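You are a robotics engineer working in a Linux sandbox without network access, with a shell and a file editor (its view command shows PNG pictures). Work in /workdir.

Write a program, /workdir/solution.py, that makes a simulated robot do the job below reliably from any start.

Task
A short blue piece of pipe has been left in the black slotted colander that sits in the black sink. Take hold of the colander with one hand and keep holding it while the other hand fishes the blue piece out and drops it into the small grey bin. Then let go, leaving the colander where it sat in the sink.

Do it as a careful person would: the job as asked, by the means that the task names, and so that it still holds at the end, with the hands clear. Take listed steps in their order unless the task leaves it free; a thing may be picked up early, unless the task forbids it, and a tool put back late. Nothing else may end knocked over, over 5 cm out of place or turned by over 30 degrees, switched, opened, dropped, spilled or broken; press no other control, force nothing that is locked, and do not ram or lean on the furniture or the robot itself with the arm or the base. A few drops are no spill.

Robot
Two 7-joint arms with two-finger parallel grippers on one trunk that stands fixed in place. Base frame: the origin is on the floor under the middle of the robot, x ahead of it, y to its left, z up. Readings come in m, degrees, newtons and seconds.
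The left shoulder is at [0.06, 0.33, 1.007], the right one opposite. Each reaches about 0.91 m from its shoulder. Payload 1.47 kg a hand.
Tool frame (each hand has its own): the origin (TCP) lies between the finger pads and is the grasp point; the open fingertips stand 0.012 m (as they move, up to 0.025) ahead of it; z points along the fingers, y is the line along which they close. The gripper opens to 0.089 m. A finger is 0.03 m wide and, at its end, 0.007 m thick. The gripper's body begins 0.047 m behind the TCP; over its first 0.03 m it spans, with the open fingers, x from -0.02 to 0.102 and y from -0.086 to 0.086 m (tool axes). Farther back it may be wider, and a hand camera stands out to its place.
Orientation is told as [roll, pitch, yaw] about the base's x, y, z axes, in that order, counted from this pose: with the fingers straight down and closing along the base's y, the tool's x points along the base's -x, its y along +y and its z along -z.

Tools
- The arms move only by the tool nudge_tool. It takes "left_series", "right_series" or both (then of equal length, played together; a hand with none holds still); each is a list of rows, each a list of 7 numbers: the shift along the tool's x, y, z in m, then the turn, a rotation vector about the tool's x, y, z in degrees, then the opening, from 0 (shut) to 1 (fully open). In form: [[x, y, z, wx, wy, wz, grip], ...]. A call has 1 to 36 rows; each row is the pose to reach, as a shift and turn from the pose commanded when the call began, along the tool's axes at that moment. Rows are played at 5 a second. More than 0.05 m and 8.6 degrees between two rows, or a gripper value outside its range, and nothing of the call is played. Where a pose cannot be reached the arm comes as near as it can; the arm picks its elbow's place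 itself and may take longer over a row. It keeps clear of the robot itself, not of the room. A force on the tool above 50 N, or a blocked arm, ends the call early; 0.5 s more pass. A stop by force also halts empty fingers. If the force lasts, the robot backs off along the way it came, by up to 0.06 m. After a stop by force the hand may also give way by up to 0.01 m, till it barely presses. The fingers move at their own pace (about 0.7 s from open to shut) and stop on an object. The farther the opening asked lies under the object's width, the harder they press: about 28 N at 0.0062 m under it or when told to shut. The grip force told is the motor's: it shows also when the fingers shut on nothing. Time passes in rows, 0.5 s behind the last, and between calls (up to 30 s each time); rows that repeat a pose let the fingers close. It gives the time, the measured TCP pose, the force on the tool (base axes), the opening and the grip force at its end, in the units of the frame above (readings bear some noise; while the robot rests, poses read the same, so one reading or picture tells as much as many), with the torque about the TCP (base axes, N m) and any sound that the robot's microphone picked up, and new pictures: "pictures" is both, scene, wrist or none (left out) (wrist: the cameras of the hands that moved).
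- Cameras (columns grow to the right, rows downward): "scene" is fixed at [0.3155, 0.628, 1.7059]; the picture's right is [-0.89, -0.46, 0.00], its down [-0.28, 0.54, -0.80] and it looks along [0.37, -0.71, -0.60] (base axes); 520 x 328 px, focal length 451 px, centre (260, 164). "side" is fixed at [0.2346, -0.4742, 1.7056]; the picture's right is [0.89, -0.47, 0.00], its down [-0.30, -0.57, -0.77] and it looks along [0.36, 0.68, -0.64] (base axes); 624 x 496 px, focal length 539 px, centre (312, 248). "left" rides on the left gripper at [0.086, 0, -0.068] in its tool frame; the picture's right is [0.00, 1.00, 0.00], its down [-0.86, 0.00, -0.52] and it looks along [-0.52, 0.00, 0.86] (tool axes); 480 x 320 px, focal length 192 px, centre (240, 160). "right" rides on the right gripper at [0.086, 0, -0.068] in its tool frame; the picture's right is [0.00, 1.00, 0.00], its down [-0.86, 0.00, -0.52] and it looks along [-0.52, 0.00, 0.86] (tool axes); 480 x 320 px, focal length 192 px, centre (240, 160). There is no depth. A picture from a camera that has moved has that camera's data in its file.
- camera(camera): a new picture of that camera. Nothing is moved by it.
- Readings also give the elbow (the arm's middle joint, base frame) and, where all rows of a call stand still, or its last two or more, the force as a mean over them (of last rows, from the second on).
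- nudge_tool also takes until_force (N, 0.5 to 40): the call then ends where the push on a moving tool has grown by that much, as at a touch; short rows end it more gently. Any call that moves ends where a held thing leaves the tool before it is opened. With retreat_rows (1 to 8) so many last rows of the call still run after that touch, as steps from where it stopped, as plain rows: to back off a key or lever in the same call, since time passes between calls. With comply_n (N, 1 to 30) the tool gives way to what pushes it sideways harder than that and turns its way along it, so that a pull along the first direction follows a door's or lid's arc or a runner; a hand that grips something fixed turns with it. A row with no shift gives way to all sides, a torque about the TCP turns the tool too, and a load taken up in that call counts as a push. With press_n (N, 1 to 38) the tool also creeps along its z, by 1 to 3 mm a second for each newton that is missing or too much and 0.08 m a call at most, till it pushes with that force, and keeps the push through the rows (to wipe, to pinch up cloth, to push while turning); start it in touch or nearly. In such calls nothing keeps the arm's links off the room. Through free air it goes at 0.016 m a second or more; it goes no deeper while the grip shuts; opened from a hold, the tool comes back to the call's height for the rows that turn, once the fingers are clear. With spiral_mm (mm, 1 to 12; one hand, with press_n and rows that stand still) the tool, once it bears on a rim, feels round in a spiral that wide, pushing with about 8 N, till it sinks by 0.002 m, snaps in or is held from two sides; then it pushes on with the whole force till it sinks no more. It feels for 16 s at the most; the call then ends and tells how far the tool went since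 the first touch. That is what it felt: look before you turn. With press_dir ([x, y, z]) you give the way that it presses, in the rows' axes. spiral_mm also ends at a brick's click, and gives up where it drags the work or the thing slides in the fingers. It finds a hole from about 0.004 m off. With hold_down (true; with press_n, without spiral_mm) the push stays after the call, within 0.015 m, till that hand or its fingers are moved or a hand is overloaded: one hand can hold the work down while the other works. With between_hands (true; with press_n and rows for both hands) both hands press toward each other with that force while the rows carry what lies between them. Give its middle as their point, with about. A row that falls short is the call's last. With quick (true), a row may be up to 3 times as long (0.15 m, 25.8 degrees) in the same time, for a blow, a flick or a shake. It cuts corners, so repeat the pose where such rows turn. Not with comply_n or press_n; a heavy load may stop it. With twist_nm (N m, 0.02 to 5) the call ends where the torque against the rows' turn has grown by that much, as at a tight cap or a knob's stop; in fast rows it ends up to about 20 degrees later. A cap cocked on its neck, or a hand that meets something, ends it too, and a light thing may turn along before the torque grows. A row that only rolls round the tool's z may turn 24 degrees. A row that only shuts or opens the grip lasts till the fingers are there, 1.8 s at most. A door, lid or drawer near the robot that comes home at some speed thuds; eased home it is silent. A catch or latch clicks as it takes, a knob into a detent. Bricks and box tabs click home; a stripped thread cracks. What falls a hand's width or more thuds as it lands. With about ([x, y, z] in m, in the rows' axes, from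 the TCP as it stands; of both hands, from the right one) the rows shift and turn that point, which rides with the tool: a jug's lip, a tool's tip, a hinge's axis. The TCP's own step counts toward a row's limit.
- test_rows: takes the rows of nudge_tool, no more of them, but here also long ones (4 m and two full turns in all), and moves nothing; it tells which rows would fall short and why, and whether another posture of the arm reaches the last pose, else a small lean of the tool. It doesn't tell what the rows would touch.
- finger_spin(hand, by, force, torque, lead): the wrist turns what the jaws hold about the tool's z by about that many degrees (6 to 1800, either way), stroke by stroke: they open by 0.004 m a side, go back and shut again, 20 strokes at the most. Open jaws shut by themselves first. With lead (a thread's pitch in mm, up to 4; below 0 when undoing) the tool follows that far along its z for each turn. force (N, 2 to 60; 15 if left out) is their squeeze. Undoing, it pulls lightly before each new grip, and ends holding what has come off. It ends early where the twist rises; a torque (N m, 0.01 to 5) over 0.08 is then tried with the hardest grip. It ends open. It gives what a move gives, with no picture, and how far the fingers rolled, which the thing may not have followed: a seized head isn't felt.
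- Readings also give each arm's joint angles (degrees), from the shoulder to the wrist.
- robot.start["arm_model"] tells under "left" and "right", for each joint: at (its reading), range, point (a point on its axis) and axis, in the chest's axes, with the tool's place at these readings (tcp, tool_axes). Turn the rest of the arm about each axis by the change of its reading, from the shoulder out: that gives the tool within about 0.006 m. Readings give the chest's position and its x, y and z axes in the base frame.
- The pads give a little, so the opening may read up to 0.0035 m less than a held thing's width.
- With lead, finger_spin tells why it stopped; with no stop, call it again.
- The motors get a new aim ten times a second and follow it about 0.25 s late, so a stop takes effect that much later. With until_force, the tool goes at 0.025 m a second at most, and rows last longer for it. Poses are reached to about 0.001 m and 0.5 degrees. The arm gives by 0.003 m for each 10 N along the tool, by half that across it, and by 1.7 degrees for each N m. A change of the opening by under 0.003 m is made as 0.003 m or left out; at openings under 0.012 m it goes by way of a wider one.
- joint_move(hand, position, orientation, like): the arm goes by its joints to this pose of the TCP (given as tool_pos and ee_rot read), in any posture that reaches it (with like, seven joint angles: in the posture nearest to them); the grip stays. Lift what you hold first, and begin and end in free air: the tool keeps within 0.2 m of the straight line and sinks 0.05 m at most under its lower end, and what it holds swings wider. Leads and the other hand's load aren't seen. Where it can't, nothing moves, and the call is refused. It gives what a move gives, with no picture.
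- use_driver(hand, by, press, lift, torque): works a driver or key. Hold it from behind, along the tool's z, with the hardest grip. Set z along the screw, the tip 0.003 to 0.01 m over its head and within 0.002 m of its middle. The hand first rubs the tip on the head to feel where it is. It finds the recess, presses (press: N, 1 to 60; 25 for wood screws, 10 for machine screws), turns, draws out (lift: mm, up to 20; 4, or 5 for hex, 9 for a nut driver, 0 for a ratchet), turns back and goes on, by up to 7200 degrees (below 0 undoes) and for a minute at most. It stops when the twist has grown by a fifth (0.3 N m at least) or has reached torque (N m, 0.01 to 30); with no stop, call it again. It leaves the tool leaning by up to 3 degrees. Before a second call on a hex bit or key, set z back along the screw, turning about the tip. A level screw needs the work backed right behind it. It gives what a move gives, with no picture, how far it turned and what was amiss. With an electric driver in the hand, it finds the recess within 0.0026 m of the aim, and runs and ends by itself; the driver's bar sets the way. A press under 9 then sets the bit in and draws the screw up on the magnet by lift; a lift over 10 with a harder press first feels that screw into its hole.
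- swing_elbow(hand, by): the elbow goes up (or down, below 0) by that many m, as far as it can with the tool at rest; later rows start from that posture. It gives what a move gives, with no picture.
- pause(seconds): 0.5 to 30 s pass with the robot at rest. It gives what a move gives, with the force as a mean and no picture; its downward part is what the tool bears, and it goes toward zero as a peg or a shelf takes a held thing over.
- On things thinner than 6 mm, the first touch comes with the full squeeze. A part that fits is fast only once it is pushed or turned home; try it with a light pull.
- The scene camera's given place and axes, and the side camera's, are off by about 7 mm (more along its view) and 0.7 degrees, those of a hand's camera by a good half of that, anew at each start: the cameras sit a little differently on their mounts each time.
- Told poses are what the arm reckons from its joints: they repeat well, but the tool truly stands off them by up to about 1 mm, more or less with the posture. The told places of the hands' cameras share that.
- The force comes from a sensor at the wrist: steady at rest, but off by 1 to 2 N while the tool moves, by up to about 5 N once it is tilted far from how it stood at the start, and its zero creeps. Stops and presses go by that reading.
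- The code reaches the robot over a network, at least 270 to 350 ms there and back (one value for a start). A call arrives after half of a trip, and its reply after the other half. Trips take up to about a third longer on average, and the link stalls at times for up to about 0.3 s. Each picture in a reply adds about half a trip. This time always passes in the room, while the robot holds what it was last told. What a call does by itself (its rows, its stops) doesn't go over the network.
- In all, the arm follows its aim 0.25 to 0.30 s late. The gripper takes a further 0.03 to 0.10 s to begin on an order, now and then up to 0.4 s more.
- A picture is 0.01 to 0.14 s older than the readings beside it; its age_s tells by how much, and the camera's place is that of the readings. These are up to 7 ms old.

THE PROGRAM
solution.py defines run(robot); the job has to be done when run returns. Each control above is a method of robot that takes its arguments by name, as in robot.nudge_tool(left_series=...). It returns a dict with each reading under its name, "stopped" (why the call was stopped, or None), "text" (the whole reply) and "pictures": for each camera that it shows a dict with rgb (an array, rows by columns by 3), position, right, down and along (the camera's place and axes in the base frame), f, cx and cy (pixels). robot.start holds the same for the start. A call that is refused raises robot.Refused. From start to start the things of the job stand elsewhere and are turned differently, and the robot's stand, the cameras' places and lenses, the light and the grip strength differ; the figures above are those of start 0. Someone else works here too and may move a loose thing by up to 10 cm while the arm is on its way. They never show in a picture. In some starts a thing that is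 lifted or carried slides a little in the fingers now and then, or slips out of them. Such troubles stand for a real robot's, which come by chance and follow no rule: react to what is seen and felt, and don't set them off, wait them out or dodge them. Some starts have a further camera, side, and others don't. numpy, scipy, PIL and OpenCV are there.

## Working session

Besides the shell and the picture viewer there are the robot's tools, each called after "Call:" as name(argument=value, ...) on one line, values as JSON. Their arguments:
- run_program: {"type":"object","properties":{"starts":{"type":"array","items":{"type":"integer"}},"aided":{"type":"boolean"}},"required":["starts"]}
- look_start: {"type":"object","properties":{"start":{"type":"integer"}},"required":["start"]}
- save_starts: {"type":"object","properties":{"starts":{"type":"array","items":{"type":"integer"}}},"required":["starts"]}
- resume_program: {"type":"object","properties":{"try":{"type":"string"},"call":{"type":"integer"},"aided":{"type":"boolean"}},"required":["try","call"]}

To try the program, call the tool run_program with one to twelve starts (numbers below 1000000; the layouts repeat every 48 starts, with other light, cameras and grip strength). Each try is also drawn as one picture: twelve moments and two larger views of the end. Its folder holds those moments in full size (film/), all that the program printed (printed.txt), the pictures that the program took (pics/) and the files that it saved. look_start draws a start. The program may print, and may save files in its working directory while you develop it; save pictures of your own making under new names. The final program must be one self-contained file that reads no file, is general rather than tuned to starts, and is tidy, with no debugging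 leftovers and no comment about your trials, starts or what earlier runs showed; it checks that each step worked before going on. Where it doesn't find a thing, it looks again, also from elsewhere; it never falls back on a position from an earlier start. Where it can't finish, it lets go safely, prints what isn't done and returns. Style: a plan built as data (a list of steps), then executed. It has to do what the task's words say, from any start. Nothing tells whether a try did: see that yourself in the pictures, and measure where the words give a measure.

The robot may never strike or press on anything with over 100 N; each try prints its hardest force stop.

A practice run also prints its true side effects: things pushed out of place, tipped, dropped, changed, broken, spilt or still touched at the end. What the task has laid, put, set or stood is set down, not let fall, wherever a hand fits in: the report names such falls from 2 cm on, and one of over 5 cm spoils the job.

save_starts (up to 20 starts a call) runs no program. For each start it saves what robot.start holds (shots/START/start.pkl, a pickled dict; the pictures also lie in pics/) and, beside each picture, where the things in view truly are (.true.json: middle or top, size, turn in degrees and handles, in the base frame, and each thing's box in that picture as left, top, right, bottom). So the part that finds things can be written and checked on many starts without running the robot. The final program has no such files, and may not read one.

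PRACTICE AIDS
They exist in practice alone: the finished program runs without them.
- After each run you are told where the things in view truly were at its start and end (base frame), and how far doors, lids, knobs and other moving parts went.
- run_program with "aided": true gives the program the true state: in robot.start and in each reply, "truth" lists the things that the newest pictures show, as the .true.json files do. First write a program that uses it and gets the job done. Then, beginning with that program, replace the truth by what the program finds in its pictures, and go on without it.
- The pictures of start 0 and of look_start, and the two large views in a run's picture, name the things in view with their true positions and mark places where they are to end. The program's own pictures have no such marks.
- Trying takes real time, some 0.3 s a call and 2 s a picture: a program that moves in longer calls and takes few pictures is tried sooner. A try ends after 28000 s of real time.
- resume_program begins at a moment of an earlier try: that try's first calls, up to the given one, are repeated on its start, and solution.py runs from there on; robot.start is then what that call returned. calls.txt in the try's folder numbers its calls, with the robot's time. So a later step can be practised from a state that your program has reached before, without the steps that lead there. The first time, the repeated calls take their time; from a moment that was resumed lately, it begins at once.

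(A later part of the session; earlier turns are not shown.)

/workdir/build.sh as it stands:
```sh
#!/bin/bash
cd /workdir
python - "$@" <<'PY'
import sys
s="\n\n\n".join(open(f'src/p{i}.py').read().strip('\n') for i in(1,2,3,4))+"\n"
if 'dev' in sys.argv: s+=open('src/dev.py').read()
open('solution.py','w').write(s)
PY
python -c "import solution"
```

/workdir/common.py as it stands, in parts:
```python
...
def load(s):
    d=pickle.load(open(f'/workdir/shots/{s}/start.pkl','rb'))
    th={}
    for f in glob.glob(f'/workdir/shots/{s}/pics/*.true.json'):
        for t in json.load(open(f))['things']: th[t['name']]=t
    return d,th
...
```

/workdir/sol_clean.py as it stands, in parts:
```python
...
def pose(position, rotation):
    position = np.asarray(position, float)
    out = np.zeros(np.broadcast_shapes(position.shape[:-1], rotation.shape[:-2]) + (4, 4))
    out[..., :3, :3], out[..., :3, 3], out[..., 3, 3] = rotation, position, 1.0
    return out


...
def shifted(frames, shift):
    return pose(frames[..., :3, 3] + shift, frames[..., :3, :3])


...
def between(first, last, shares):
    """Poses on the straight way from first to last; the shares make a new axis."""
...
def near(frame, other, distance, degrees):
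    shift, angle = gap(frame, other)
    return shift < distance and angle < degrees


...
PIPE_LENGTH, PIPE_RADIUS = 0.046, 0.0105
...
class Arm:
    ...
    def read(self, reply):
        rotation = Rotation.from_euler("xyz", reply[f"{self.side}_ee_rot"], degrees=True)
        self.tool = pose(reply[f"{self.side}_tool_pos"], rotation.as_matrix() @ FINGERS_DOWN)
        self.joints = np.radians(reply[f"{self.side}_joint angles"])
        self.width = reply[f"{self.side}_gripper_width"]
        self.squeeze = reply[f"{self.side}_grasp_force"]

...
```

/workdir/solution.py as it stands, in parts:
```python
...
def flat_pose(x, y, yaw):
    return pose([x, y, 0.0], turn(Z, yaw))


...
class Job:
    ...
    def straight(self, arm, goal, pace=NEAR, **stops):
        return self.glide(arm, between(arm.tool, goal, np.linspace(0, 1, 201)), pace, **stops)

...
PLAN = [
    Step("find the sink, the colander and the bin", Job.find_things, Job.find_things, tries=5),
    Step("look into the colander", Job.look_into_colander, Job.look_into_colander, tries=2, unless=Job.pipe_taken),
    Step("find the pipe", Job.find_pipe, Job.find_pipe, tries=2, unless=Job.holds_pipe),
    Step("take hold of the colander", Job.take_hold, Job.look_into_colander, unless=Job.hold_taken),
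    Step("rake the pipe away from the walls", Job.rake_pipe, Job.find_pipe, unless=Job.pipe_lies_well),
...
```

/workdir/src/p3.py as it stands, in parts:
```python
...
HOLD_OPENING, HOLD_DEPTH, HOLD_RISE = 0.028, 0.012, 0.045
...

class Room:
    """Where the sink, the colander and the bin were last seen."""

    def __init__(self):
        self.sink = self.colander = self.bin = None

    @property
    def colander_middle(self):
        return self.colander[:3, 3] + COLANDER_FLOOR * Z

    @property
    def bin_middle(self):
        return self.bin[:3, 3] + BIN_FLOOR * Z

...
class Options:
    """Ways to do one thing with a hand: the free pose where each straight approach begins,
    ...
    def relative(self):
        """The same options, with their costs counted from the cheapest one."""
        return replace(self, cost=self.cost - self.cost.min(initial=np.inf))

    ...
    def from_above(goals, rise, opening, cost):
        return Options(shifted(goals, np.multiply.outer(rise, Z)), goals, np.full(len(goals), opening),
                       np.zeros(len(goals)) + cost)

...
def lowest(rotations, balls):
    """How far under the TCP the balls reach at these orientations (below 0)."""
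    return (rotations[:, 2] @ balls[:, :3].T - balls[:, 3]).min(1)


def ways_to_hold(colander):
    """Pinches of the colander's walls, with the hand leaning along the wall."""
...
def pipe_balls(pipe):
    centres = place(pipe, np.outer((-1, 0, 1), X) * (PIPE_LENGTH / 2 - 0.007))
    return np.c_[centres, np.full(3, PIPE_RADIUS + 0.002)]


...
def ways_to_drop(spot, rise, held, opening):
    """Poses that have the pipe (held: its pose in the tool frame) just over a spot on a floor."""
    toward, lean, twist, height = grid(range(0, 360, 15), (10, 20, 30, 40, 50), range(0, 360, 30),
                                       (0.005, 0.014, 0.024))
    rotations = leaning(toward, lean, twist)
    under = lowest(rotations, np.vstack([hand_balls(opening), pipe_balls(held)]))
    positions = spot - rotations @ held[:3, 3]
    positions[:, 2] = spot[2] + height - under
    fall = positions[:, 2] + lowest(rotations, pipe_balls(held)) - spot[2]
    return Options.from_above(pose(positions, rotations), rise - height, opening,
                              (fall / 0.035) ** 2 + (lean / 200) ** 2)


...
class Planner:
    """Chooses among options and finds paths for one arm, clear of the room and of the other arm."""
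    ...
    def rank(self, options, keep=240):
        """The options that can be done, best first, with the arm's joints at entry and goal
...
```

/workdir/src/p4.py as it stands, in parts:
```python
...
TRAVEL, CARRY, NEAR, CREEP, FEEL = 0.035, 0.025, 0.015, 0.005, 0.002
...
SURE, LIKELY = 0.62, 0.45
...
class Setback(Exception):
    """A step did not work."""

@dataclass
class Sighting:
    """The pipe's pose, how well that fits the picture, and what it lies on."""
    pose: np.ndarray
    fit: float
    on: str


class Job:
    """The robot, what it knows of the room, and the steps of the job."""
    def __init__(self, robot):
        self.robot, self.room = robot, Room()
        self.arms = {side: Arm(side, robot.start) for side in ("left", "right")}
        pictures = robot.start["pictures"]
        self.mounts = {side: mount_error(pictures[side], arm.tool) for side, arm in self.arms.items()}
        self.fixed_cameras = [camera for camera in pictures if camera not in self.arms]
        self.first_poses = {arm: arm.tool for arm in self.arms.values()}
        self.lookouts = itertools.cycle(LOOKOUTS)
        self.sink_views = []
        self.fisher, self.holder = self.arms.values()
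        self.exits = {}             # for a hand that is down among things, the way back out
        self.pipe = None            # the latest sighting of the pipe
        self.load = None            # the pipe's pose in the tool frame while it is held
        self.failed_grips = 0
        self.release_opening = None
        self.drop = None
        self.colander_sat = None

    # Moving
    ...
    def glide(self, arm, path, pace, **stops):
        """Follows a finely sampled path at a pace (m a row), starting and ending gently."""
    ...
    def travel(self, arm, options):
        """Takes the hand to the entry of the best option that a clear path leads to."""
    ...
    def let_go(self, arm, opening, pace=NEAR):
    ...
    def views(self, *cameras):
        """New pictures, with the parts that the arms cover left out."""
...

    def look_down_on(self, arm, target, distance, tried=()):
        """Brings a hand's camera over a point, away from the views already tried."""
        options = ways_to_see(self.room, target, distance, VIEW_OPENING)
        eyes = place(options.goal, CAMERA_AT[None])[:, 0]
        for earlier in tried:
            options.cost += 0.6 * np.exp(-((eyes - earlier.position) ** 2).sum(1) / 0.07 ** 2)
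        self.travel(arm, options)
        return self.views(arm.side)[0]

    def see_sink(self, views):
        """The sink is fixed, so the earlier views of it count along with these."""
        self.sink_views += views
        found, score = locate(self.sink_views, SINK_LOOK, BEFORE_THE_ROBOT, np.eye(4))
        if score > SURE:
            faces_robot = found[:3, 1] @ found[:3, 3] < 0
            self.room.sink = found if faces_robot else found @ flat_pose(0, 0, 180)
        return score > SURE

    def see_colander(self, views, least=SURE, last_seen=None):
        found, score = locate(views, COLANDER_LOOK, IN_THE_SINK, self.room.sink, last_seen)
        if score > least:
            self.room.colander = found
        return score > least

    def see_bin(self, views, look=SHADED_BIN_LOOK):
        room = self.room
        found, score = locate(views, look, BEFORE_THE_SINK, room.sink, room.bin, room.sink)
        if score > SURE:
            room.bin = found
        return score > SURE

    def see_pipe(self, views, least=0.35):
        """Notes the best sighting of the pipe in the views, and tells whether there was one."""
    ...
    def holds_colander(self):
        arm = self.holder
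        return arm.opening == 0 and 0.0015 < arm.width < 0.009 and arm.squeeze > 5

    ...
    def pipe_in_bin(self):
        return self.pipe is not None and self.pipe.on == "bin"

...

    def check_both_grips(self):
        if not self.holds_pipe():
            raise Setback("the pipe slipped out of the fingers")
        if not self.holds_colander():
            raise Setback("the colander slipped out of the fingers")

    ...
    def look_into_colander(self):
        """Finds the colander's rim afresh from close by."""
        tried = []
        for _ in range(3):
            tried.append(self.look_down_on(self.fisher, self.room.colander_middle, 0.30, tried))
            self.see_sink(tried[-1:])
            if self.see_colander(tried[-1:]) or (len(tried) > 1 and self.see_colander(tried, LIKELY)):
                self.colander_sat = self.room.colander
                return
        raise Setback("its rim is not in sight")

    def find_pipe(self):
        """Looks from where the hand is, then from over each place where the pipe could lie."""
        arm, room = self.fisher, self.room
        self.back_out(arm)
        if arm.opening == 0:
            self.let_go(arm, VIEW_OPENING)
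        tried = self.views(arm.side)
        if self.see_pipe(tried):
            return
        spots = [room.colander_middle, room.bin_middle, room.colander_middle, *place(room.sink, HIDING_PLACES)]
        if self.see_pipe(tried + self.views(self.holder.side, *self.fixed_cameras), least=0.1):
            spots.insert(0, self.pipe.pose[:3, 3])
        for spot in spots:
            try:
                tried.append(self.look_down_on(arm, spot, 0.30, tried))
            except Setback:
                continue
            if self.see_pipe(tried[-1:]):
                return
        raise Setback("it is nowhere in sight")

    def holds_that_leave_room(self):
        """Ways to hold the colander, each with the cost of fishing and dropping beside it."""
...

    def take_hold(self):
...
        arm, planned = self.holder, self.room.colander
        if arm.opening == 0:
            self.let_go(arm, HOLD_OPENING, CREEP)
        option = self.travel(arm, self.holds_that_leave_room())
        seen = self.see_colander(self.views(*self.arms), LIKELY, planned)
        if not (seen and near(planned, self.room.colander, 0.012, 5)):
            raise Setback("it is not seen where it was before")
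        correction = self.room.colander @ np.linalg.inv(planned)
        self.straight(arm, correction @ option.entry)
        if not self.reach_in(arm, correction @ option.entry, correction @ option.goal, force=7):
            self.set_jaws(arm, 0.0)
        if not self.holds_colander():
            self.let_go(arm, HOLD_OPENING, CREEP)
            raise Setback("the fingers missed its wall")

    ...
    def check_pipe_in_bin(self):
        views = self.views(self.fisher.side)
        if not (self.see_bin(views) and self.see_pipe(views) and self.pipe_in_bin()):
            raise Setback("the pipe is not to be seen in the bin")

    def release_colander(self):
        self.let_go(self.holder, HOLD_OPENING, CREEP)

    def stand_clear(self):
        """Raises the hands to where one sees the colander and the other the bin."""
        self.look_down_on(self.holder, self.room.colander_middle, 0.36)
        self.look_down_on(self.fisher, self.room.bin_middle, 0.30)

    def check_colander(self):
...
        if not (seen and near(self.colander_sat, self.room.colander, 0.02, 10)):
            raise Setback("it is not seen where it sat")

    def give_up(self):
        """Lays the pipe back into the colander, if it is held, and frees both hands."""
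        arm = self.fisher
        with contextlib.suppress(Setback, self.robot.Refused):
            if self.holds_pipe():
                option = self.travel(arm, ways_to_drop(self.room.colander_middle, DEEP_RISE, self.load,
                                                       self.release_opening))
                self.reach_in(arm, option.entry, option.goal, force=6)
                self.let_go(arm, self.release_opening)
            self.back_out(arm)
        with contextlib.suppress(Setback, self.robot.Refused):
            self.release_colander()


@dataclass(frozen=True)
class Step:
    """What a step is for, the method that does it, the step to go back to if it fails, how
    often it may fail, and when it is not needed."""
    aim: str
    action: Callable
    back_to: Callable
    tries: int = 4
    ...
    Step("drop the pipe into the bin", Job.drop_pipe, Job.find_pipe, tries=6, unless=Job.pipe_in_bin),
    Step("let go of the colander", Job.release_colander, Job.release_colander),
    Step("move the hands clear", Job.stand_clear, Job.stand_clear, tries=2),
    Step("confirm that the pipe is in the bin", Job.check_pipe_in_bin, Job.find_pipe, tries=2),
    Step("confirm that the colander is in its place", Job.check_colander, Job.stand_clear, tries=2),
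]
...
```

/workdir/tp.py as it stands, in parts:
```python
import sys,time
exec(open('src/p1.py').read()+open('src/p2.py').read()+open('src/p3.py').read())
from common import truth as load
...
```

View /workdir/chk_029.png

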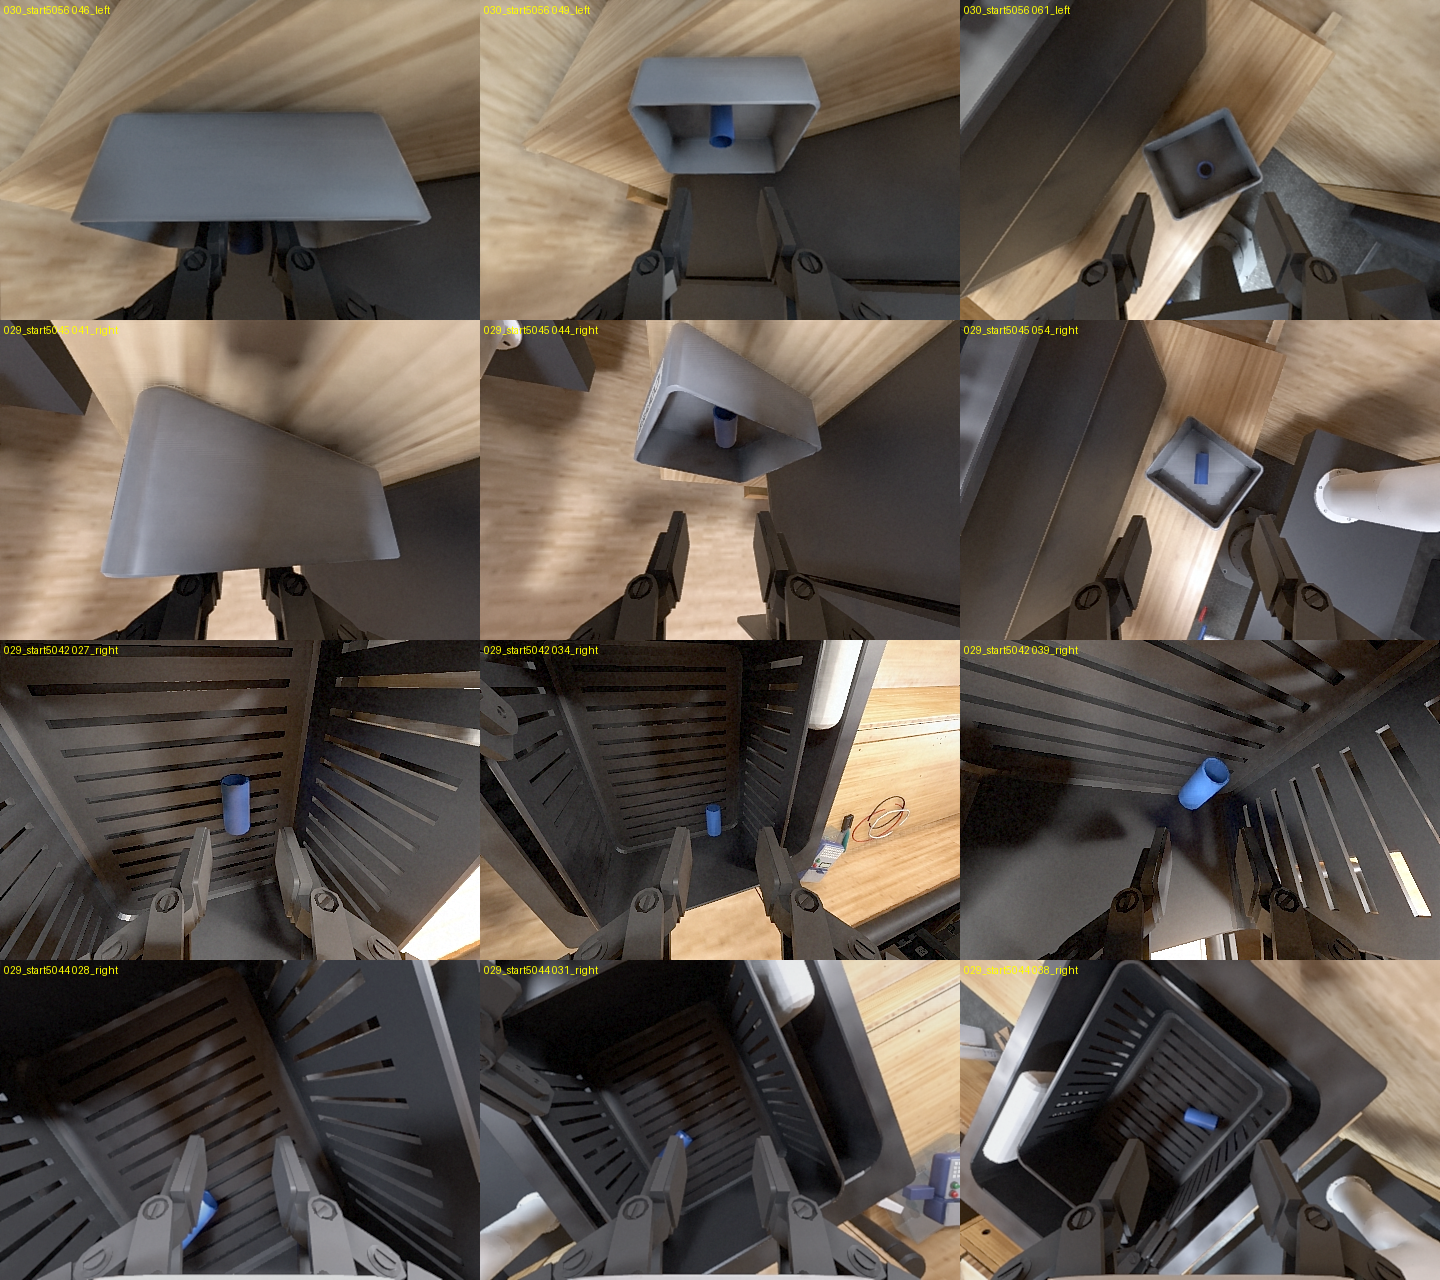

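```bash
cd /workdir && cp -r src src_bak4 && python - <<'PY'
def edit(p, pairs):
    s=open(p).read()
    for old,new in pairs:
        assert s.count(old)==1,(p,old,s.count(old))
        s=s.replace(old,new)
    open(p,'w').write(s)

edit('src/p3.py',[
('''class Room:
    """Where the sink, the colander and the bin were last seen."""

    def __init__(self):
        self.sink = self.colander = self.bin = None
''','''@dataclass
class Room:
    """Where the sink, the colander and the bin were last seen."""
    sink: np.ndarray = None
    colander: np.ndarray = None
    bin: np.ndarray = None
'''),
('''    fall = positions[:, 2] + lowest(rotations, pipe_balls(held)) - spot[2]
    return Options.from_above(pose(positions, rotations), rise - height, opening,
                              (fall / 0.035) ** 2 + (lean / 200) ** 2)
''','''    pipes = pose(positions, rotations) @ held
    fall, steepness = pipes[:, 2, 3] - PIPE_RADIUS - spot[2], pipes[:, 2, 0]
    return Options.from_above(pose(positions, rotations), rise - height, opening,
                              (fall / 0.045) ** 2 + 0.4 * steepness ** 4 + (lean / 200) ** 2)
'''),
('''    """Poses that have the pipe (held: its pose in the tool frame) just over a spot on a floor."""''',
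 '''    """Poses that have the pipe (held: its pose in the tool frame) just over a spot on a floor,
    the lower and the more level the better."""'''),
])

edit('src/p4.py',[
('''        self.colander_sat = None
''','''        self.colander_sat = None    # the colander's pose when it was first taken hold of
'''),
('''        self.failed_grips = 0
        self.release_opening = None
        self.drop = None
''','''        self.failed_grips = 0       # in a row
        self.release_opening = None
        self.drop = None            # the hand's poses over the bin and down in it
'''),
('''    def look_down_on(self, arm, target, distance, tried=()):
        """Brings a hand's camera over a point, away from the views already tried."""
''','''    def hover(self, arm, target, distance=0.30, tried=()):
        """Brings a hand's camera over a point, away from the views already tried."""
'''),
('''        self.travel(arm, options)
        return self.views(arm.side)[0]
''','''        self.travel(arm, options)

    def look_down_on(self, arm, target, tried, distance=0.30):
        self.hover(arm, target, distance, tried)
        return self.views(arm.side)[0]

    def looks_at(self, arm, target, distance=0.30):
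        """Views of a point: from where the hand is, then from up to three other places."""
        tried = self.views(arm.side)
        yield tried[-1]
        for _ in range(3):
            tried.append(self.look_down_on(arm, target, tried, distance))
            yield tried[-1]
'''),
('''    def check_both_grips(self):''','''    def colander_in_place(self):
        return self.colander_sat is None or near(self.colander_sat, self.room.colander, 0.02, 10)

    def check_both_grips(self):'''),
('self.look_down_on(self.fisher, self.room.colander_middle, 0.30, tried)','self.look_down_on(self.fisher, self.room.colander_middle, tried)'),
('''                self.colander_sat = self.room.colander
                return
''','''                return
'''),
('self.look_down_on(arm, spot, 0.30, tried)','self.look_down_on(arm, spot, tried)'),
('''    def take_hold(self):
        """Pinches the colander's wall, after a last look with both hands' cameras."""
        arm, planned = self.holder, self.room.colander
        if arm.opening == 0:
            self.let_go(arm, HOLD_OPENING, CREEP)
        option = self.travel(arm, self.holds_that_leave_room())
''','''    def pinch_colander(self, holds):
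        """Pinches its wall in one of these ways, after a last look with both hands' cameras."""
        arm, planned = self.holder, self.room.colander
        option = self.travel(arm, holds)
'''),
('''            self.let_go(arm, HOLD_OPENING, CREEP)
            raise Setback("the fingers missed its wall")
''','''            self.release_colander()
            raise Setback("the fingers missed its wall")

    def take_hold(self):
        if self.holder.opening == 0:
            self.release_colander()
        self.pinch_colander(self.holds_that_leave_room())
        if self.colander_sat is None:
            self.colander_sat = self.room.colander
'''),
('''        views = self.views(self.fisher.side)
        if not (self.see_bin(views) and self.see_pipe(views) and self.pipe_in_bin()):
            raise Setback("the pipe is not to be seen in the bin")
''','''        looks = self.looks_at(self.fisher, self.room.bin_middle)
        if not any(self.see_bin([view]) and self.see_pipe([view]) and self.pipe_in_bin() for view in looks):
            raise Setback("the pipe is not to be seen in the bin")

    def put_colander_back(self):
        """Slides it to where it sat, eased off the sink's floor, by a hold that suits both places."""
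        arm, sat, shares = self.holder, self.colander_sat, np.linspace(0, 1, 201)
        if not self.holds_colander():
            holds = Planner(replace(self.room, colander=sat), arm).rank(ways_to_hold(sat))[0].relative()
            away = self.room.colander @ np.linalg.inv(sat)
            self.pinch_colander(replace(holds, entry=away @ holds.entry, goal=away @ holds.goal))
        level = between(arm.tool, sat @ np.linalg.inv(self.room.colander) @ arm.tool, shares)
        stopped = self.glide(arm, shifted(level, np.outer(np.sin(np.pi * shares), 0.004 * Z)), CREEP, until_force=10)
        self.exits[arm] = shifted(arm.tool, HOLD_RISE * Z)
        if stopped or not self.holds_colander():
            raise Setback(stopped or "it slipped out of the fingers")
        self.room.colander = sat
'''),
('''        self.look_down_on(self.holder, self.room.colander_middle, 0.36)
        self.look_down_on(self.fisher, self.room.bin_middle, 0.30)
''','''        self.hover(self.holder, self.room.colander_middle, 0.36)
        self.hover(self.fisher, self.room.bin_middle)
'''),
('''        seen = self.see_colander(self.views(self.holder.side), LIKELY, self.colander_sat)
        if not (seen and near(self.colander_sat, self.room.colander, 0.02, 10)):
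            raise Setback("it is not seen where it sat")
''','''        looks = self.looks_at(self.holder, self.room.colander_middle, 0.36)
        if not any(self.see_colander([view], SURE, self.colander_sat) for view in looks):
            raise Setback("its rim is not in sight")
        if not self.colander_in_place():
            raise Setback("it is seen elsewhere")
'''),
('''    Step("let go of the colander",''','''    Step("put the colander back", Job.put_colander_back, Job.release_colander, unless=Job.colander_in_place),
    Step("let go of the colander",'''),
('Job.check_colander, Job.stand_clear, tries=2)','Job.check_colander, Job.put_colander_back)'),
])
PY
grep -n "load = pose(0.01" src/p4.py; ./build.sh dev && awk 'length>120' src/p?.py | wc -l
```

```text
289:            load = pose(0.01 * Z, np.eye(3))
0
```

Call:
run_program(starts=[5063,5056,5045,5042,3010,3011,3012,3013,3014,3015,3016,3017], aided=true)

```text
start 5063: the program ran to its end; ended at 82 s after 40 calls; force stops 0; side effects: none; picture: runs/039_start5063/film.png
truly, at the start (base frame, m): sink colander middle [0.693, 0.113, 1.122], turned 135.0 degrees; pipe offcut middle [0.714, 0.134, 1.076], turned 135.0 degrees; parts bin middle [0.421, 0.033, 0.925], turned -93.0 degrees; flanged sink middle [0.665, 0.17, 1.097], turned 135.0 degrees
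truly, at the end (base frame, m): sink colander middle [0.692, 0.112, 1.122], turned 136.0 degrees; pipe offcut middle [0.42, 0.039, 0.915], turned -120.0 degrees; parts bin middle [0.421, 0.033, 0.925], turned -93.0 degrees; flanged sink middle [0.665, 0.17, 1.097], turned 135.0 degrees; foam packing block middle [0.711, 0.3, 1.111]; sink bowl middle [0.661, 0.173, 0.977], turned 135.0 degrees; drain kit carton middle [0.506, 0.413, 0.957], turned 135.0 degrees
Done: the pipe is in the bin and the colander is where it sat.
calls 40 time 80.8

start 5056: the program ran to its end; ended at 114 s after 55 calls; force stops 0; side effects: none; picture: runs/039_start5056/film.png
truly, at the start (base frame, m): sink colander middle [0.693, 0.113, 1.122], turned 135.0 degrees; pipe offcut middle [0.714, 0.134, 1.076], turned 135.0 degrees; parts bin middle [0.501, -0.029, 0.925], turned 16.0 degrees
truly, at the end (base frame, m): sink colander middle [0.695, 0.115, 1.122], turned 136.0 degrees; pipe offcut middle [0.502, -0.026, 0.915], turned -166.0 degrees; parts bin middle [0.501, -0.029, 0.925], turned 16.0 degrees; flanged sink middle [0.665, 0.17, 1.097], turned 135.0 degrees; sink bowl middle [0.661, 0.173, 0.977], turned 135.0 degrees; foam packing block middle [0.711, 0.301, 1.111]
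  MOVED sink colander 79mm to [  74.   28. 1122.] yaw -4 call 35
Could not confirm that the colander is in its place: it is seen elsewhere.
  MOVED sink colander 83mm to [ -74.  -39. 1122.] yaw 4 call 48
Done: the pipe is in the bin and the colander is where it sat.
calls 55 time 113.0

start 5045: the program ran to its end; ended at 107 s after 43 calls; force stops 0; side effects: none; picture: runs/039_start5045/film.png
truly, at the start (base frame, m): sink colander middle [0.62, -0.26, 1.122], turned 90.0 degrees; pipe offcut middle [0.65, -0.26, 1.076], turned 90.0 degrees; parts bin middle [0.373, -0.257, 0.925], turned -107.0 degrees; flanged sink middle [0.64, -0.2, 1.097], turned 90.0 degrees
truly, at the end (base frame, m): sink colander middle [0.617, -0.26, 1.122], turned 90.0 degrees; pipe offcut middle [0.38, -0.258, 0.915], turned -90.0 degrees; parts bin middle [0.373, -0.257, 0.925], turned -107.0 degrees; flanged sink middle [0.64, -0.2, 1.097], turned 90.0 degrees; foam packing block middle [0.765, -0.14, 1.111]; sink bowl middle [0.64, -0.195, 0.977], turned 90.0 degrees; drain kit carton middle [0.7, 0.084, 0.957], turned 90.0 degrees
Done: the pipe is in the bin and the colander is where it sat.
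calls 43 time 105.8

start 5042: the program ran to its end; ended at 93 s after 42 calls; force stops 0; side effects: none; picture: runs/039_start5042/film.png
truly, at the start (base frame, m): sink colander middle [0.62, -0.26, 1.122], turned 90.0 degrees; pipe offcut middle [0.65, -0.26, 1.076], turned 90.0 degrees; parts bin middle [0.384, -0.049, 0.925], turned 67.0 degrees; flanged sink middle [0.64, -0.2, 1.097], turned 90.0 degrees
truly, at the end (base frame, m): sink colander middle [0.618, -0.26, 1.122], turned 90.0 degrees; pipe offcut middle [0.384, -0.053, 0.915], turned 60.0 degrees; parts bin middle [0.384, -0.049, 0.925], turned 67.0 degrees; flanged sink middle [0.64, -0.2, 1.097], turned 90.0 degrees; foam packing block middle [0.765, -0.14, 1.111]; sink bowl middle [0.64, -0.195, 0.977], turned 90.0 degrees; drain kit carton middle [0.7, 0.084, 0.957], turned 90.0 degrees
Done: the pipe is in the bin and the colander is where it sat.
calls 42 time 92.0

start 3010: the program ran to its end; ended at 107 s after 49 calls; force stops 0; side effects: none; picture: runs/039_start3010/film.png
truly, at the start (base frame, m): sink colander middle [0.693, 0.113, 1.122], turned 135.0 degrees; pipe offcut middle [0.714, 0.134, 1.076], turned 135.0 degrees; parts bin middle [0.465, 0.028, 0.925], turned 58.0 degrees; flanged sink middle [0.665, 0.17, 1.097], turned 135.0 degrees
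truly, at the end (base frame, m): sink colander middle [0.693, 0.109, 1.122], turned 136.0 degrees; pipe offcut middle [0.462, 0.034, 0.915], turned -133.0 degrees; parts bin middle [0.465, 0.028, 0.925], turned 58.0 degrees; flanged sink middle [0.665, 0.17, 1.097], turned 135.0 degrees; sink bowl middle [0.661, 0.173, 0.977], turned 135.0 degrees; foam packing block middle [0.711, 0.3, 1.111]
  MOVED pipe offcut 74mm to [  64.    4. 1076.] yaw -6 call 21
  MOVED pipe offcut 35mm to [  60.  -32. 1076.] yaw -6 call 24
Could not grip the pipe: the fingers missed it.
Done: the pipe is in the bin and the colander is where it sat.
calls 49 time 105.2

start 3011: the program ran to its end; ended at 98 s after 43 calls; force stops 0; side effects: none; picture: runs/039_start3011/film.png
truly, at the start (base frame, m): sink colander middle [0.67, -0.21, 1.122], turned 90.0 degrees; pipe offcut middle [0.7, -0.21, 1.076], turned 90.0 degrees; parts bin middle [0.425, 0.053, 0.925], turned 12.0 degrees
truly, at the end (base frame, m): sink colander middle [0.668, -0.21, 1.122], turned 90.0 degrees; pipe offcut middle [0.423, 0.056, 0.915], turned -135.0 degrees; parts bin middle [0.425, 0.053, 0.925], turned 12.0 degrees; flanged sink middle [0.69, -0.15, 1.097], turned 90.0 degrees; foam packing block middle [0.815, -0.09, 1.111]; sink bowl middle [0.69, -0.145, 0.977], turned 90.0 degrees; drain kit carton middle [0.75, 0.134, 0.957], turned 90.0 degrees
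Done: the pipe is in the bin and the colander is where it sat.
calls 43 time 96.2

start 3012: the program ran to its end; ended at 85 s after 39 calls; force stops 0; side effects: none; picture: runs/039_start3012/film.png
truly, at the start (base frame, m): sink colander middle [0.62, -0.21, 1.122], turned 90.0 degrees; pipe offcut middle [0.65, -0.21, 1.076], turned 90.0 degrees; parts bin middle [0.381, -0.123, 0.925], turned 85.0 degrees; flanged sink middle [0.64, -0.15, 1.097], turned 90.0 degrees; foam packing block middle [0.765, -0.09, 1.111]
truly, at the end (base frame, m): sink colander middle [0.619, -0.211, 1.122], turned 90.0 degrees; pipe offcut middle [0.38, -0.125, 0.915], turned -60.0 degrees; parts bin middle [0.381, -0.123, 0.925], turned 85.0 degrees; flanged sink middle [0.64, -0.15, 1.097], turned 90.0 degrees; foam packing block middle [0.765, -0.09, 1.111]; sink bowl middle [0.64, -0.145, 0.977], turned 90.0 degrees
Done: the pipe is in the bin and the colander is where it sat.
calls 39 time 83.3

start 3013: the program ran to its end; ended at 106 s after 48 calls; force stops 0; side effects: none; picture: runs/039_start3013/film.png
truly, at the start (base frame, m): sink colander middle [0.62, -0.21, 1.122], turned 90.0 degrees; pipe offcut middle [0.65, -0.21, 1.076], turned 90.0 degrees; parts bin middle [0.379, -0.129, 0.925], turned 116.0 degrees; flanged sink middle [0.64, -0.15, 1.097], turned 90.0 degrees; foam packing block middle [0.765, -0.09, 1.111]
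truly, at the end (base frame, m): sink colander middle [0.621, -0.209, 1.122], turned 90.0 degrees; pipe offcut middle [0.381, -0.131, 0.915], turned 135.0 degrees; parts bin middle [0.379, -0.129, 0.925], turned 116.0 degrees; flanged sink middle [0.64, -0.15, 1.097], turned 90.0 degrees; foam packing block middle [0.765, -0.09, 1.111]; sink bowl middle [0.64, -0.145, 0.977], turned 90.0 degrees
  MOVED pipe offcut 100mm to [ -31.   65. 1076.] yaw 71 call 19
Could not grip the pipe: it is not seen where it was before.
Done: the pipe is in the bin and the colander is where it sat.
calls 48 time 104.7

start 3014: the program ran to its end; ended at 102 s after 43 calls; force stops 0; side effects: none; picture: runs/039_start3014/film.png
truly, at the start (base frame, m): sink colander middle [0.67, -0.21, 1.122], turned 90.0 degrees; pipe offcut middle [0.7, -0.21, 1.076], turned 90.0 degrees; parts bin middle [0.43, 0.024, 0.925], turned -67.0 degrees
truly, at the end (base frame, m): sink colander middle [0.67, -0.21, 1.122], turned 90.0 degrees; pipe offcut middle [0.426, 0.027, 0.915], turned 151.0 degrees; parts bin middle [0.43, 0.024, 0.925], turned -67.0 degrees; flanged sink middle [0.69, -0.15, 1.097], turned 90.0 degrees; foam packing block middle [0.815, -0.09, 1.111]; sink bowl middle [0.69, -0.145, 0.977], turned 90.0 degrees; drain kit carton middle [0.75, 0.134, 0.957], turned 90.0 degrees
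Done: the pipe is in the bin and the colander is where it sat.
calls 43 time 100.8

start 3015: the program ran to its end; ended at 99 s after 43 calls; force stops 0; side effects: none; picture: runs/039_start3015/film.png
truly, at the start (base frame, m): sink colander middle [0.67, -0.26, 1.122], turned 90.0 degrees; pipe offcut middle [0.7, -0.26, 1.076], turned 90.0 degrees; parts bin middle [0.455, 0.075, 0.925], turned -3.0 degrees; flanged sink middle [0.69, -0.2, 1.097], turned 90.0 degrees
truly, at the end (base frame, m): sink colander middle [0.671, -0.26, 1.122], turned 90.0 degrees; pipe offcut middle [0.467, 0.07, 0.915], turned -120.0 degrees; parts bin middle [0.455, 0.075, 0.925], turned -4.0 degrees; flanged sink middle [0.69, -0.2, 1.097], turned 90.0 degrees; foam packing block middle [0.815, -0.14, 1.111]; sink bowl middle [0.69, -0.195, 0.977], turned 90.0 degrees; drain kit carton middle [0.75, 0.084, 0.957], turned 90.0 degrees
Done: the pipe is in the bin and the colander is where it sat.
calls 43 time 97.6

start 3016: the program ran to its end; ended at 107 s after 49 calls; force stops 0; side effects: none; picture: runs/039_start3016/film.png
truly, at the start (base frame, m): sink colander middle [0.693, 0.255, 1.122], turned 135.0 degrees; pipe offcut middle [0.714, 0.276, 1.076], turned 135.0 degrees; parts bin middle [0.288, 0.34, 0.925], turned 126.0 degrees
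truly, at the end (base frame, m): sink colander middle [0.69, 0.255, 1.122], turned 136.0 degrees; pipe offcut middle [0.287, 0.34, 0.915], turned -180.0 degrees; parts bin middle [0.288, 0.34, 0.925], turned 126.0 degrees; flanged sink middle [0.665, 0.311, 1.097], turned 135.0 degrees; drain kit carton middle [0.506, 0.554, 0.957], turned 135.0 degrees; foam packing block middle [0.711, 0.442, 1.111]; sink bowl middle [0.661, 0.315, 0.977], turned 135.0 degrees
  stop@22 stopped in row 9 (left hand): the held thing left the tool; the comman [0.7213, 0.297, 1.1891]
Could not lift the pipe out: the left hand was stopped on its way up: stopped in row 9 (left hand): the held thing left the tool; the commanded pose is now the measured one.
Done: the pipe is in the bin and the colander is where it sat.
calls 49 time 105.5

start 3017: the program ran to its end; ended at 100 s after 46 calls; force stops 0; side effects: none; picture: runs/039_start3017/film.png
truly, at the start (base frame, m): sink colander middle [0.693, 0.113, 1.122], turned 135.0 degrees; pipe offcut middle [0.714, 0.134, 1.076], turned 135.0 degrees; parts bin middle [0.479, -0.02, 0.925], turned 105.0 degrees; flanged sink middle [0.665, 0.17, 1.097], turned 135.0 degrees
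truly, at the end (base frame, m): sink colander middle [0.691, 0.112, 1.122], turned 136.0 degrees; pipe offcut middle [0.482, -0.028, 0.915], turned 15.0 degrees; parts bin middle [0.479, -0.02, 0.925], turned 105.0 degrees; flanged sink middle [0.665, 0.17, 1.097], turned 135.0 degrees; sink bowl middle [0.661, 0.173, 0.977], turned 135.0 degrees; foam packing block middle [0.711, 0.3, 1.111]
  MOVED pipe offcut 54mm to [  35.  -71. 1076.] yaw -75 call 19
Could not grip the pipe: it is not seen where it was before.
Done: the pipe is in the bin and the colander is where it sat.
calls 46 time 98.7
```

View /workdir/runs/039_start5056/film.png

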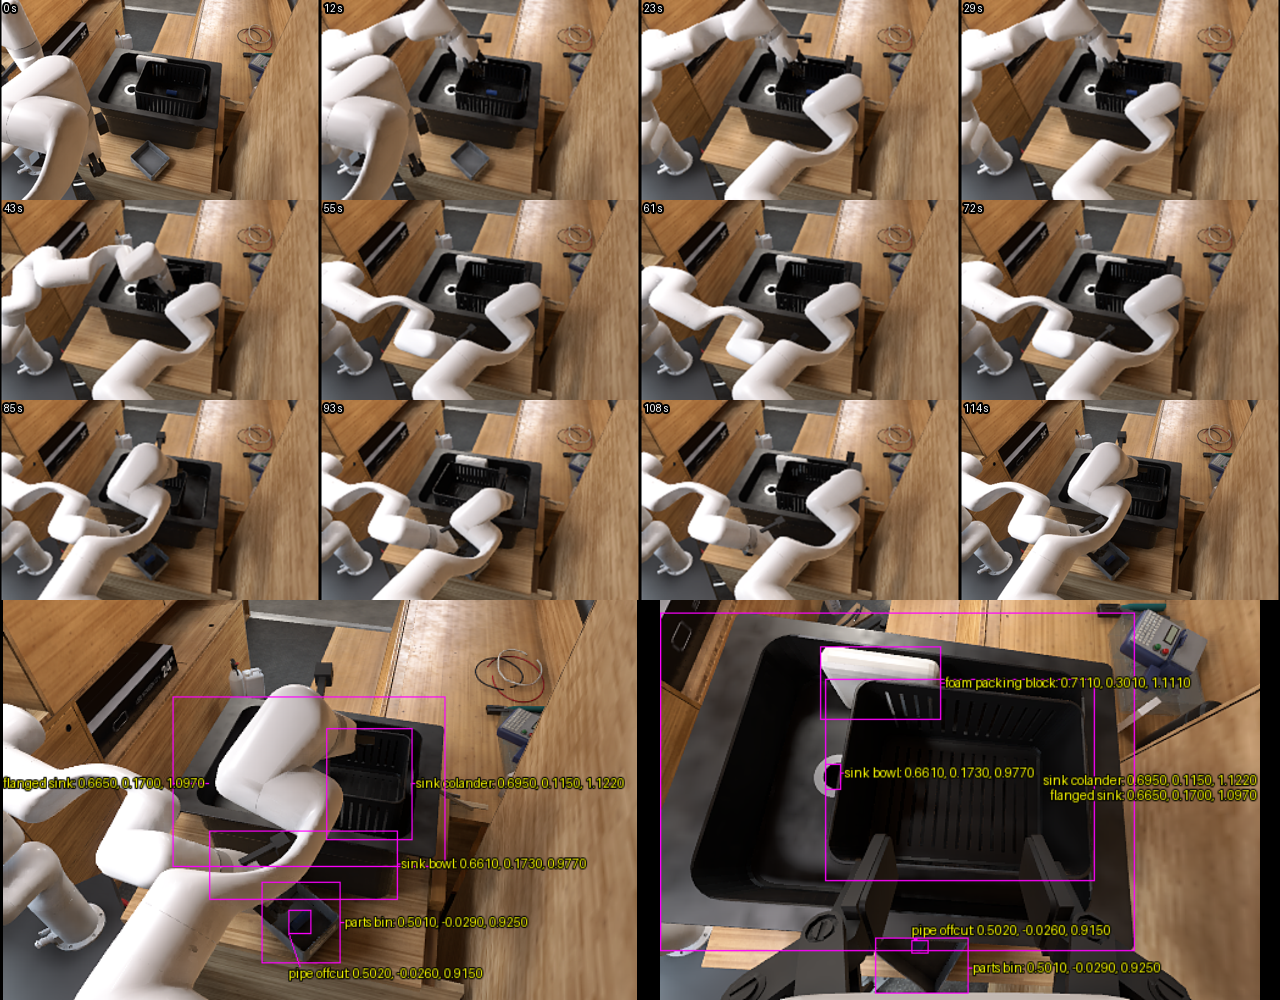

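```bash
cd /workdir && sed -n '/^33 /,$p' runs/039_start5056/trace.txt | cut -c1-190; cat > drops.py <<'PY'
import pickle, glob, sys, numpy as np
for d in sorted(sum((glob.glob(a) for a in sys.argv[1:]),[])):
    log=pickle.load(open(d+'/log.pkl','rb')); best=None; foam=[]
    for i,(n,k,r) in enumerate(log):
        T={t['name']:t for t in r.get('truth') or []}
        if 'foam packing block' in T: foam.append((i,tuple(T['foam packing block']['centre'])))
        if 'pipe offcut' in T and 0.916<T['pipe offcut']['centre'][2]<0.97 and best is None: best=T['pipe offcut']
    print(d, 'centre fall mm', None if best is None else round(1000*(best['centre'][2]-0.9145)), [f for j,f in enumerate(foam) if j==0 or f[1]!=foam[j-1][1]])
PY
python drops.py 'runs/039*'
```

```text
33 t=68.7 right rows 2 pos [0.7431, -0.0194, 1.1891] J [ 25.  30.  -8.  59.  29.  53. -36.] w 0.0280 gf 0 F [0.9, 0.1, 0.1] 
34 t=72.0 right rows 12 pos [0.7266, -0.0358, 1.2334] J [ 24.  28.  -9.  55.  28.  59. -34.] w 0.0280 gf 0 F [0.7, 0.2, 0.2] 
   route right margin 1.38 optcost 0.08 open 0.064 lean 44 t 0.5
35 t=74.0 right rows 2 pos [0.7265, -0.0357, 1.2334] J [ 24.  28.  -9.  55.  28.  59. -34.] w 0.0640 gf 0 F [0.8, 0.2, 0.2] 
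36 t=76.3 right rows 7 pos [0.6133, 0.0534, 1.3057] J [ 38.  16.  -8.  60.  14.  60. -23.] w 0.0640 gf 0 F [0.8, 0.0, 0.0] 
   route left margin 1.32 optcost 0.03 open 0.064 lean 35 t 0.5
37 t=78.6 left rows 2 pos [0.4729, -0.0371, 1.0258] J [ 53.   5.  -2. 108. -32.  59.  81.] w 0.0640 gf 0 F [0.1, 0.1, 0.0] 
38 t=81.3 left rows 9 pos [0.4478, -0.029, 1.0981] J [ 54.  -8.  -1. 114. -34.  56.  68.] w 0.0640 gf 0 F [0.1, 0.1, 0.0] 
   39 see bin [ 0.5   -0.029  0.   ] -164 [1.75] err [-1.5 -0.2] yaw -0.4
   39 see pipe [ 0.5   -0.025  0.914] 15 [0.79, 'bin'] err [-1.5  1.5] yaw 0.5
   40 see colander [0.614 0.143 0.   ] 133 [1.22] err [-3.4 -0.8] yaw 0.7
   route right margin 1.29 optcost 0.06 open 0.028 lean 45 t 0.5
41 t=85.2 right rows 2 pos [0.6135, 0.0527, 1.306] J [ 38.  16.  -8.  60.  14.  60. -23.] w 0.0280 gf 0 F [0.7, -0.2, 0.2] 
42 t=87.1 right rows 5 pos [0.6388, -0.0079, 1.2329] J [ 34.   8.  -9.  83.  18.  46. -24.] w 0.0280 gf 0 F [0.8, 0.1, 0.0] 
   44 see colander [0.613 0.142 0.   ] 133 [1.07] err [-3.8 -2.1] yaw 0.5
45 t=89.9 right rows 3 pos [0.6382, -0.0092, 1.234] J [ 34.   8.  -9.  83.  18.  46. -24.] w 0.0280 gf 0 F [0.7, -0.2, 0.1] 
46 t=93.4 right rows 13 pos [0.6553, 0.006, 1.187] J [ 39.  12. -14.  86.  22.  40. -27.] w 0.0280 gf 0 F [0.7, 0.2, 0.3] 
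47 t=95.1 right rows 2 pos [0.6554, 0.0065, 1.1885] J [ 39.  12. -14.  86.  22.  40. -27.] w 0.0040 gf 21 F [1.0, 0.3, 0.3] 
48 t=100.2 right rows 21 pos [0.7421, -0.0194, 1.1885] J [ 27.  30. -11.  60.  31.  52. -37.] w 0.0040 gf 20 F [0.5, 0.7, -0.2] 
49 t=101.7 right rows 2 pos [0.7424, -0.0196, 1.1885] J [ 27.  30. -12.  59.  31.  53. -37.] w 0.0280 gf 0 F [0.6, 0.1, 0.4] 
50 t=105.2 right rows 12 pos [0.7421, -0.0195, 1.2329] J [ 25.  35. -11.  44.  30.  62. -33.] w 0.0280 gf 0 F [0.6, 0.0, 0.1] 
   route right margin 1.25 optcost 0.08 open 0.064 lean 44 t 1.1
51 t=108.0 right rows 2 pos [0.7421, -0.0196, 1.2329] J [ 25.  35. -11.  44.  30.  62. -33.] w 0.0640 gf 0 F [0.7, 0.1, 0.2] 
52 t=110.5 right rows 8 pos [0.6153, 0.0535, 1.3057] J [ 40.  18. -11.  58.  16.  61. -23.] w 0.0640 gf 0 F [1.0, 0.0, -0.1] 
   route left margin 1.30 optcost 0.02 open 0.064 lean 35 t 0.6
53 t=113.0 left rows 3 pos [0.4476, -0.0291, 1.0986] J [ 54.  -8.  -1. 114. -34.  56.  68.] w 0.0640 gf 0 F [0.0, -0.1, -0.1] 
   54 see bin [ 0.5   -0.029  0.   ] -164 [1.78] err [-1.3 -0. ] yaw -0.2
   54 see pipe [ 0.5   -0.024  0.914] 14 [0.78, 'bin'] err [-1.5  1.5] yaw 0.2
   55 see colander [0.695 0.113 0.   ] 137 [1.23] err [ 0.4 -1.7] yaw 0.8
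runs/039_start3010 centre fall mm 13 [(6, (0.711, 0.3, 1.111))]
runs/039_start3011 centre fall mm 12 [(6, (0.815, -0.09, 1.111))]
runs/039_start3012 centre fall mm 6 [(0, (0.765, -0.09, 1.111))]
runs/039_start3013 centre fall mm 10 [(0, (0.765, -0.09, 1.111))]
runs/039_start3014 centre fall mm 9 [(6, (0.815, -0.09, 1.111))]
runs/039_start3015 centre fall mm 13 [(6, (0.815, -0.14, 1.111))]
runs/039_start3016 centre fall mm 8 [(6, (0.711, 0.442, 1.111))]
runs/039_start3017 centre fall mm 8 [(6, (0.711, 0.3, 1.111))]
runs/039_start5042 centre fall mm 11 [(6, (0.765, -0.14, 1.111))]
runs/039_start5045 centre fall mm 15 [(6, (0.765, -0.14, 1.111))]
runs/039_start5056 centre fall mm 11 [(6, (0.711, 0.3, 1.111)), (35, (0.711, 0.301, 1.111))]
runs/039_start5063 centre fall mm 9 [(6, (0.711, 0.3, 1.111))]
```

```bash
cd /workdir && ./build.sh dev && cat >> solution.py <<'PY'

_release = Job.release_colander
def _rel(self):
    if self.pipe_in_bin() and self.holds_colander() and not getattr(self, "shoved", False):
        self.shoved = True
        rng = np.random.default_rng(int(abs(self.room.bin[0, 3]) * 1e6))
        arm, C = self.holder, self.room.colander
        step = flat_pose(rng.uniform(0.04, 0.1), rng.uniform(-0.005, 0.025), rng.uniform(-7, 7))
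        self.straight(arm, shifted(C @ step @ np.linalg.inv(C) @ arm.tool, 0.002 * Z), CREEP, until_force=8)
        self.straight(arm, shifted(arm.tool, -0.002 * Z), CREEP)
        self.exits[arm] = shifted(arm.tool, HOLD_RISE * Z)
    _release(self)
Job.release_colander = _rel
PLAN[:] = [replace(s, action=_rel if s.action is _release else s.action, back_to=_rel if s.back_to is _release else s.back_to) for s in PLAN]
PY
python -c "import solution"
```

```text
(no output)
```

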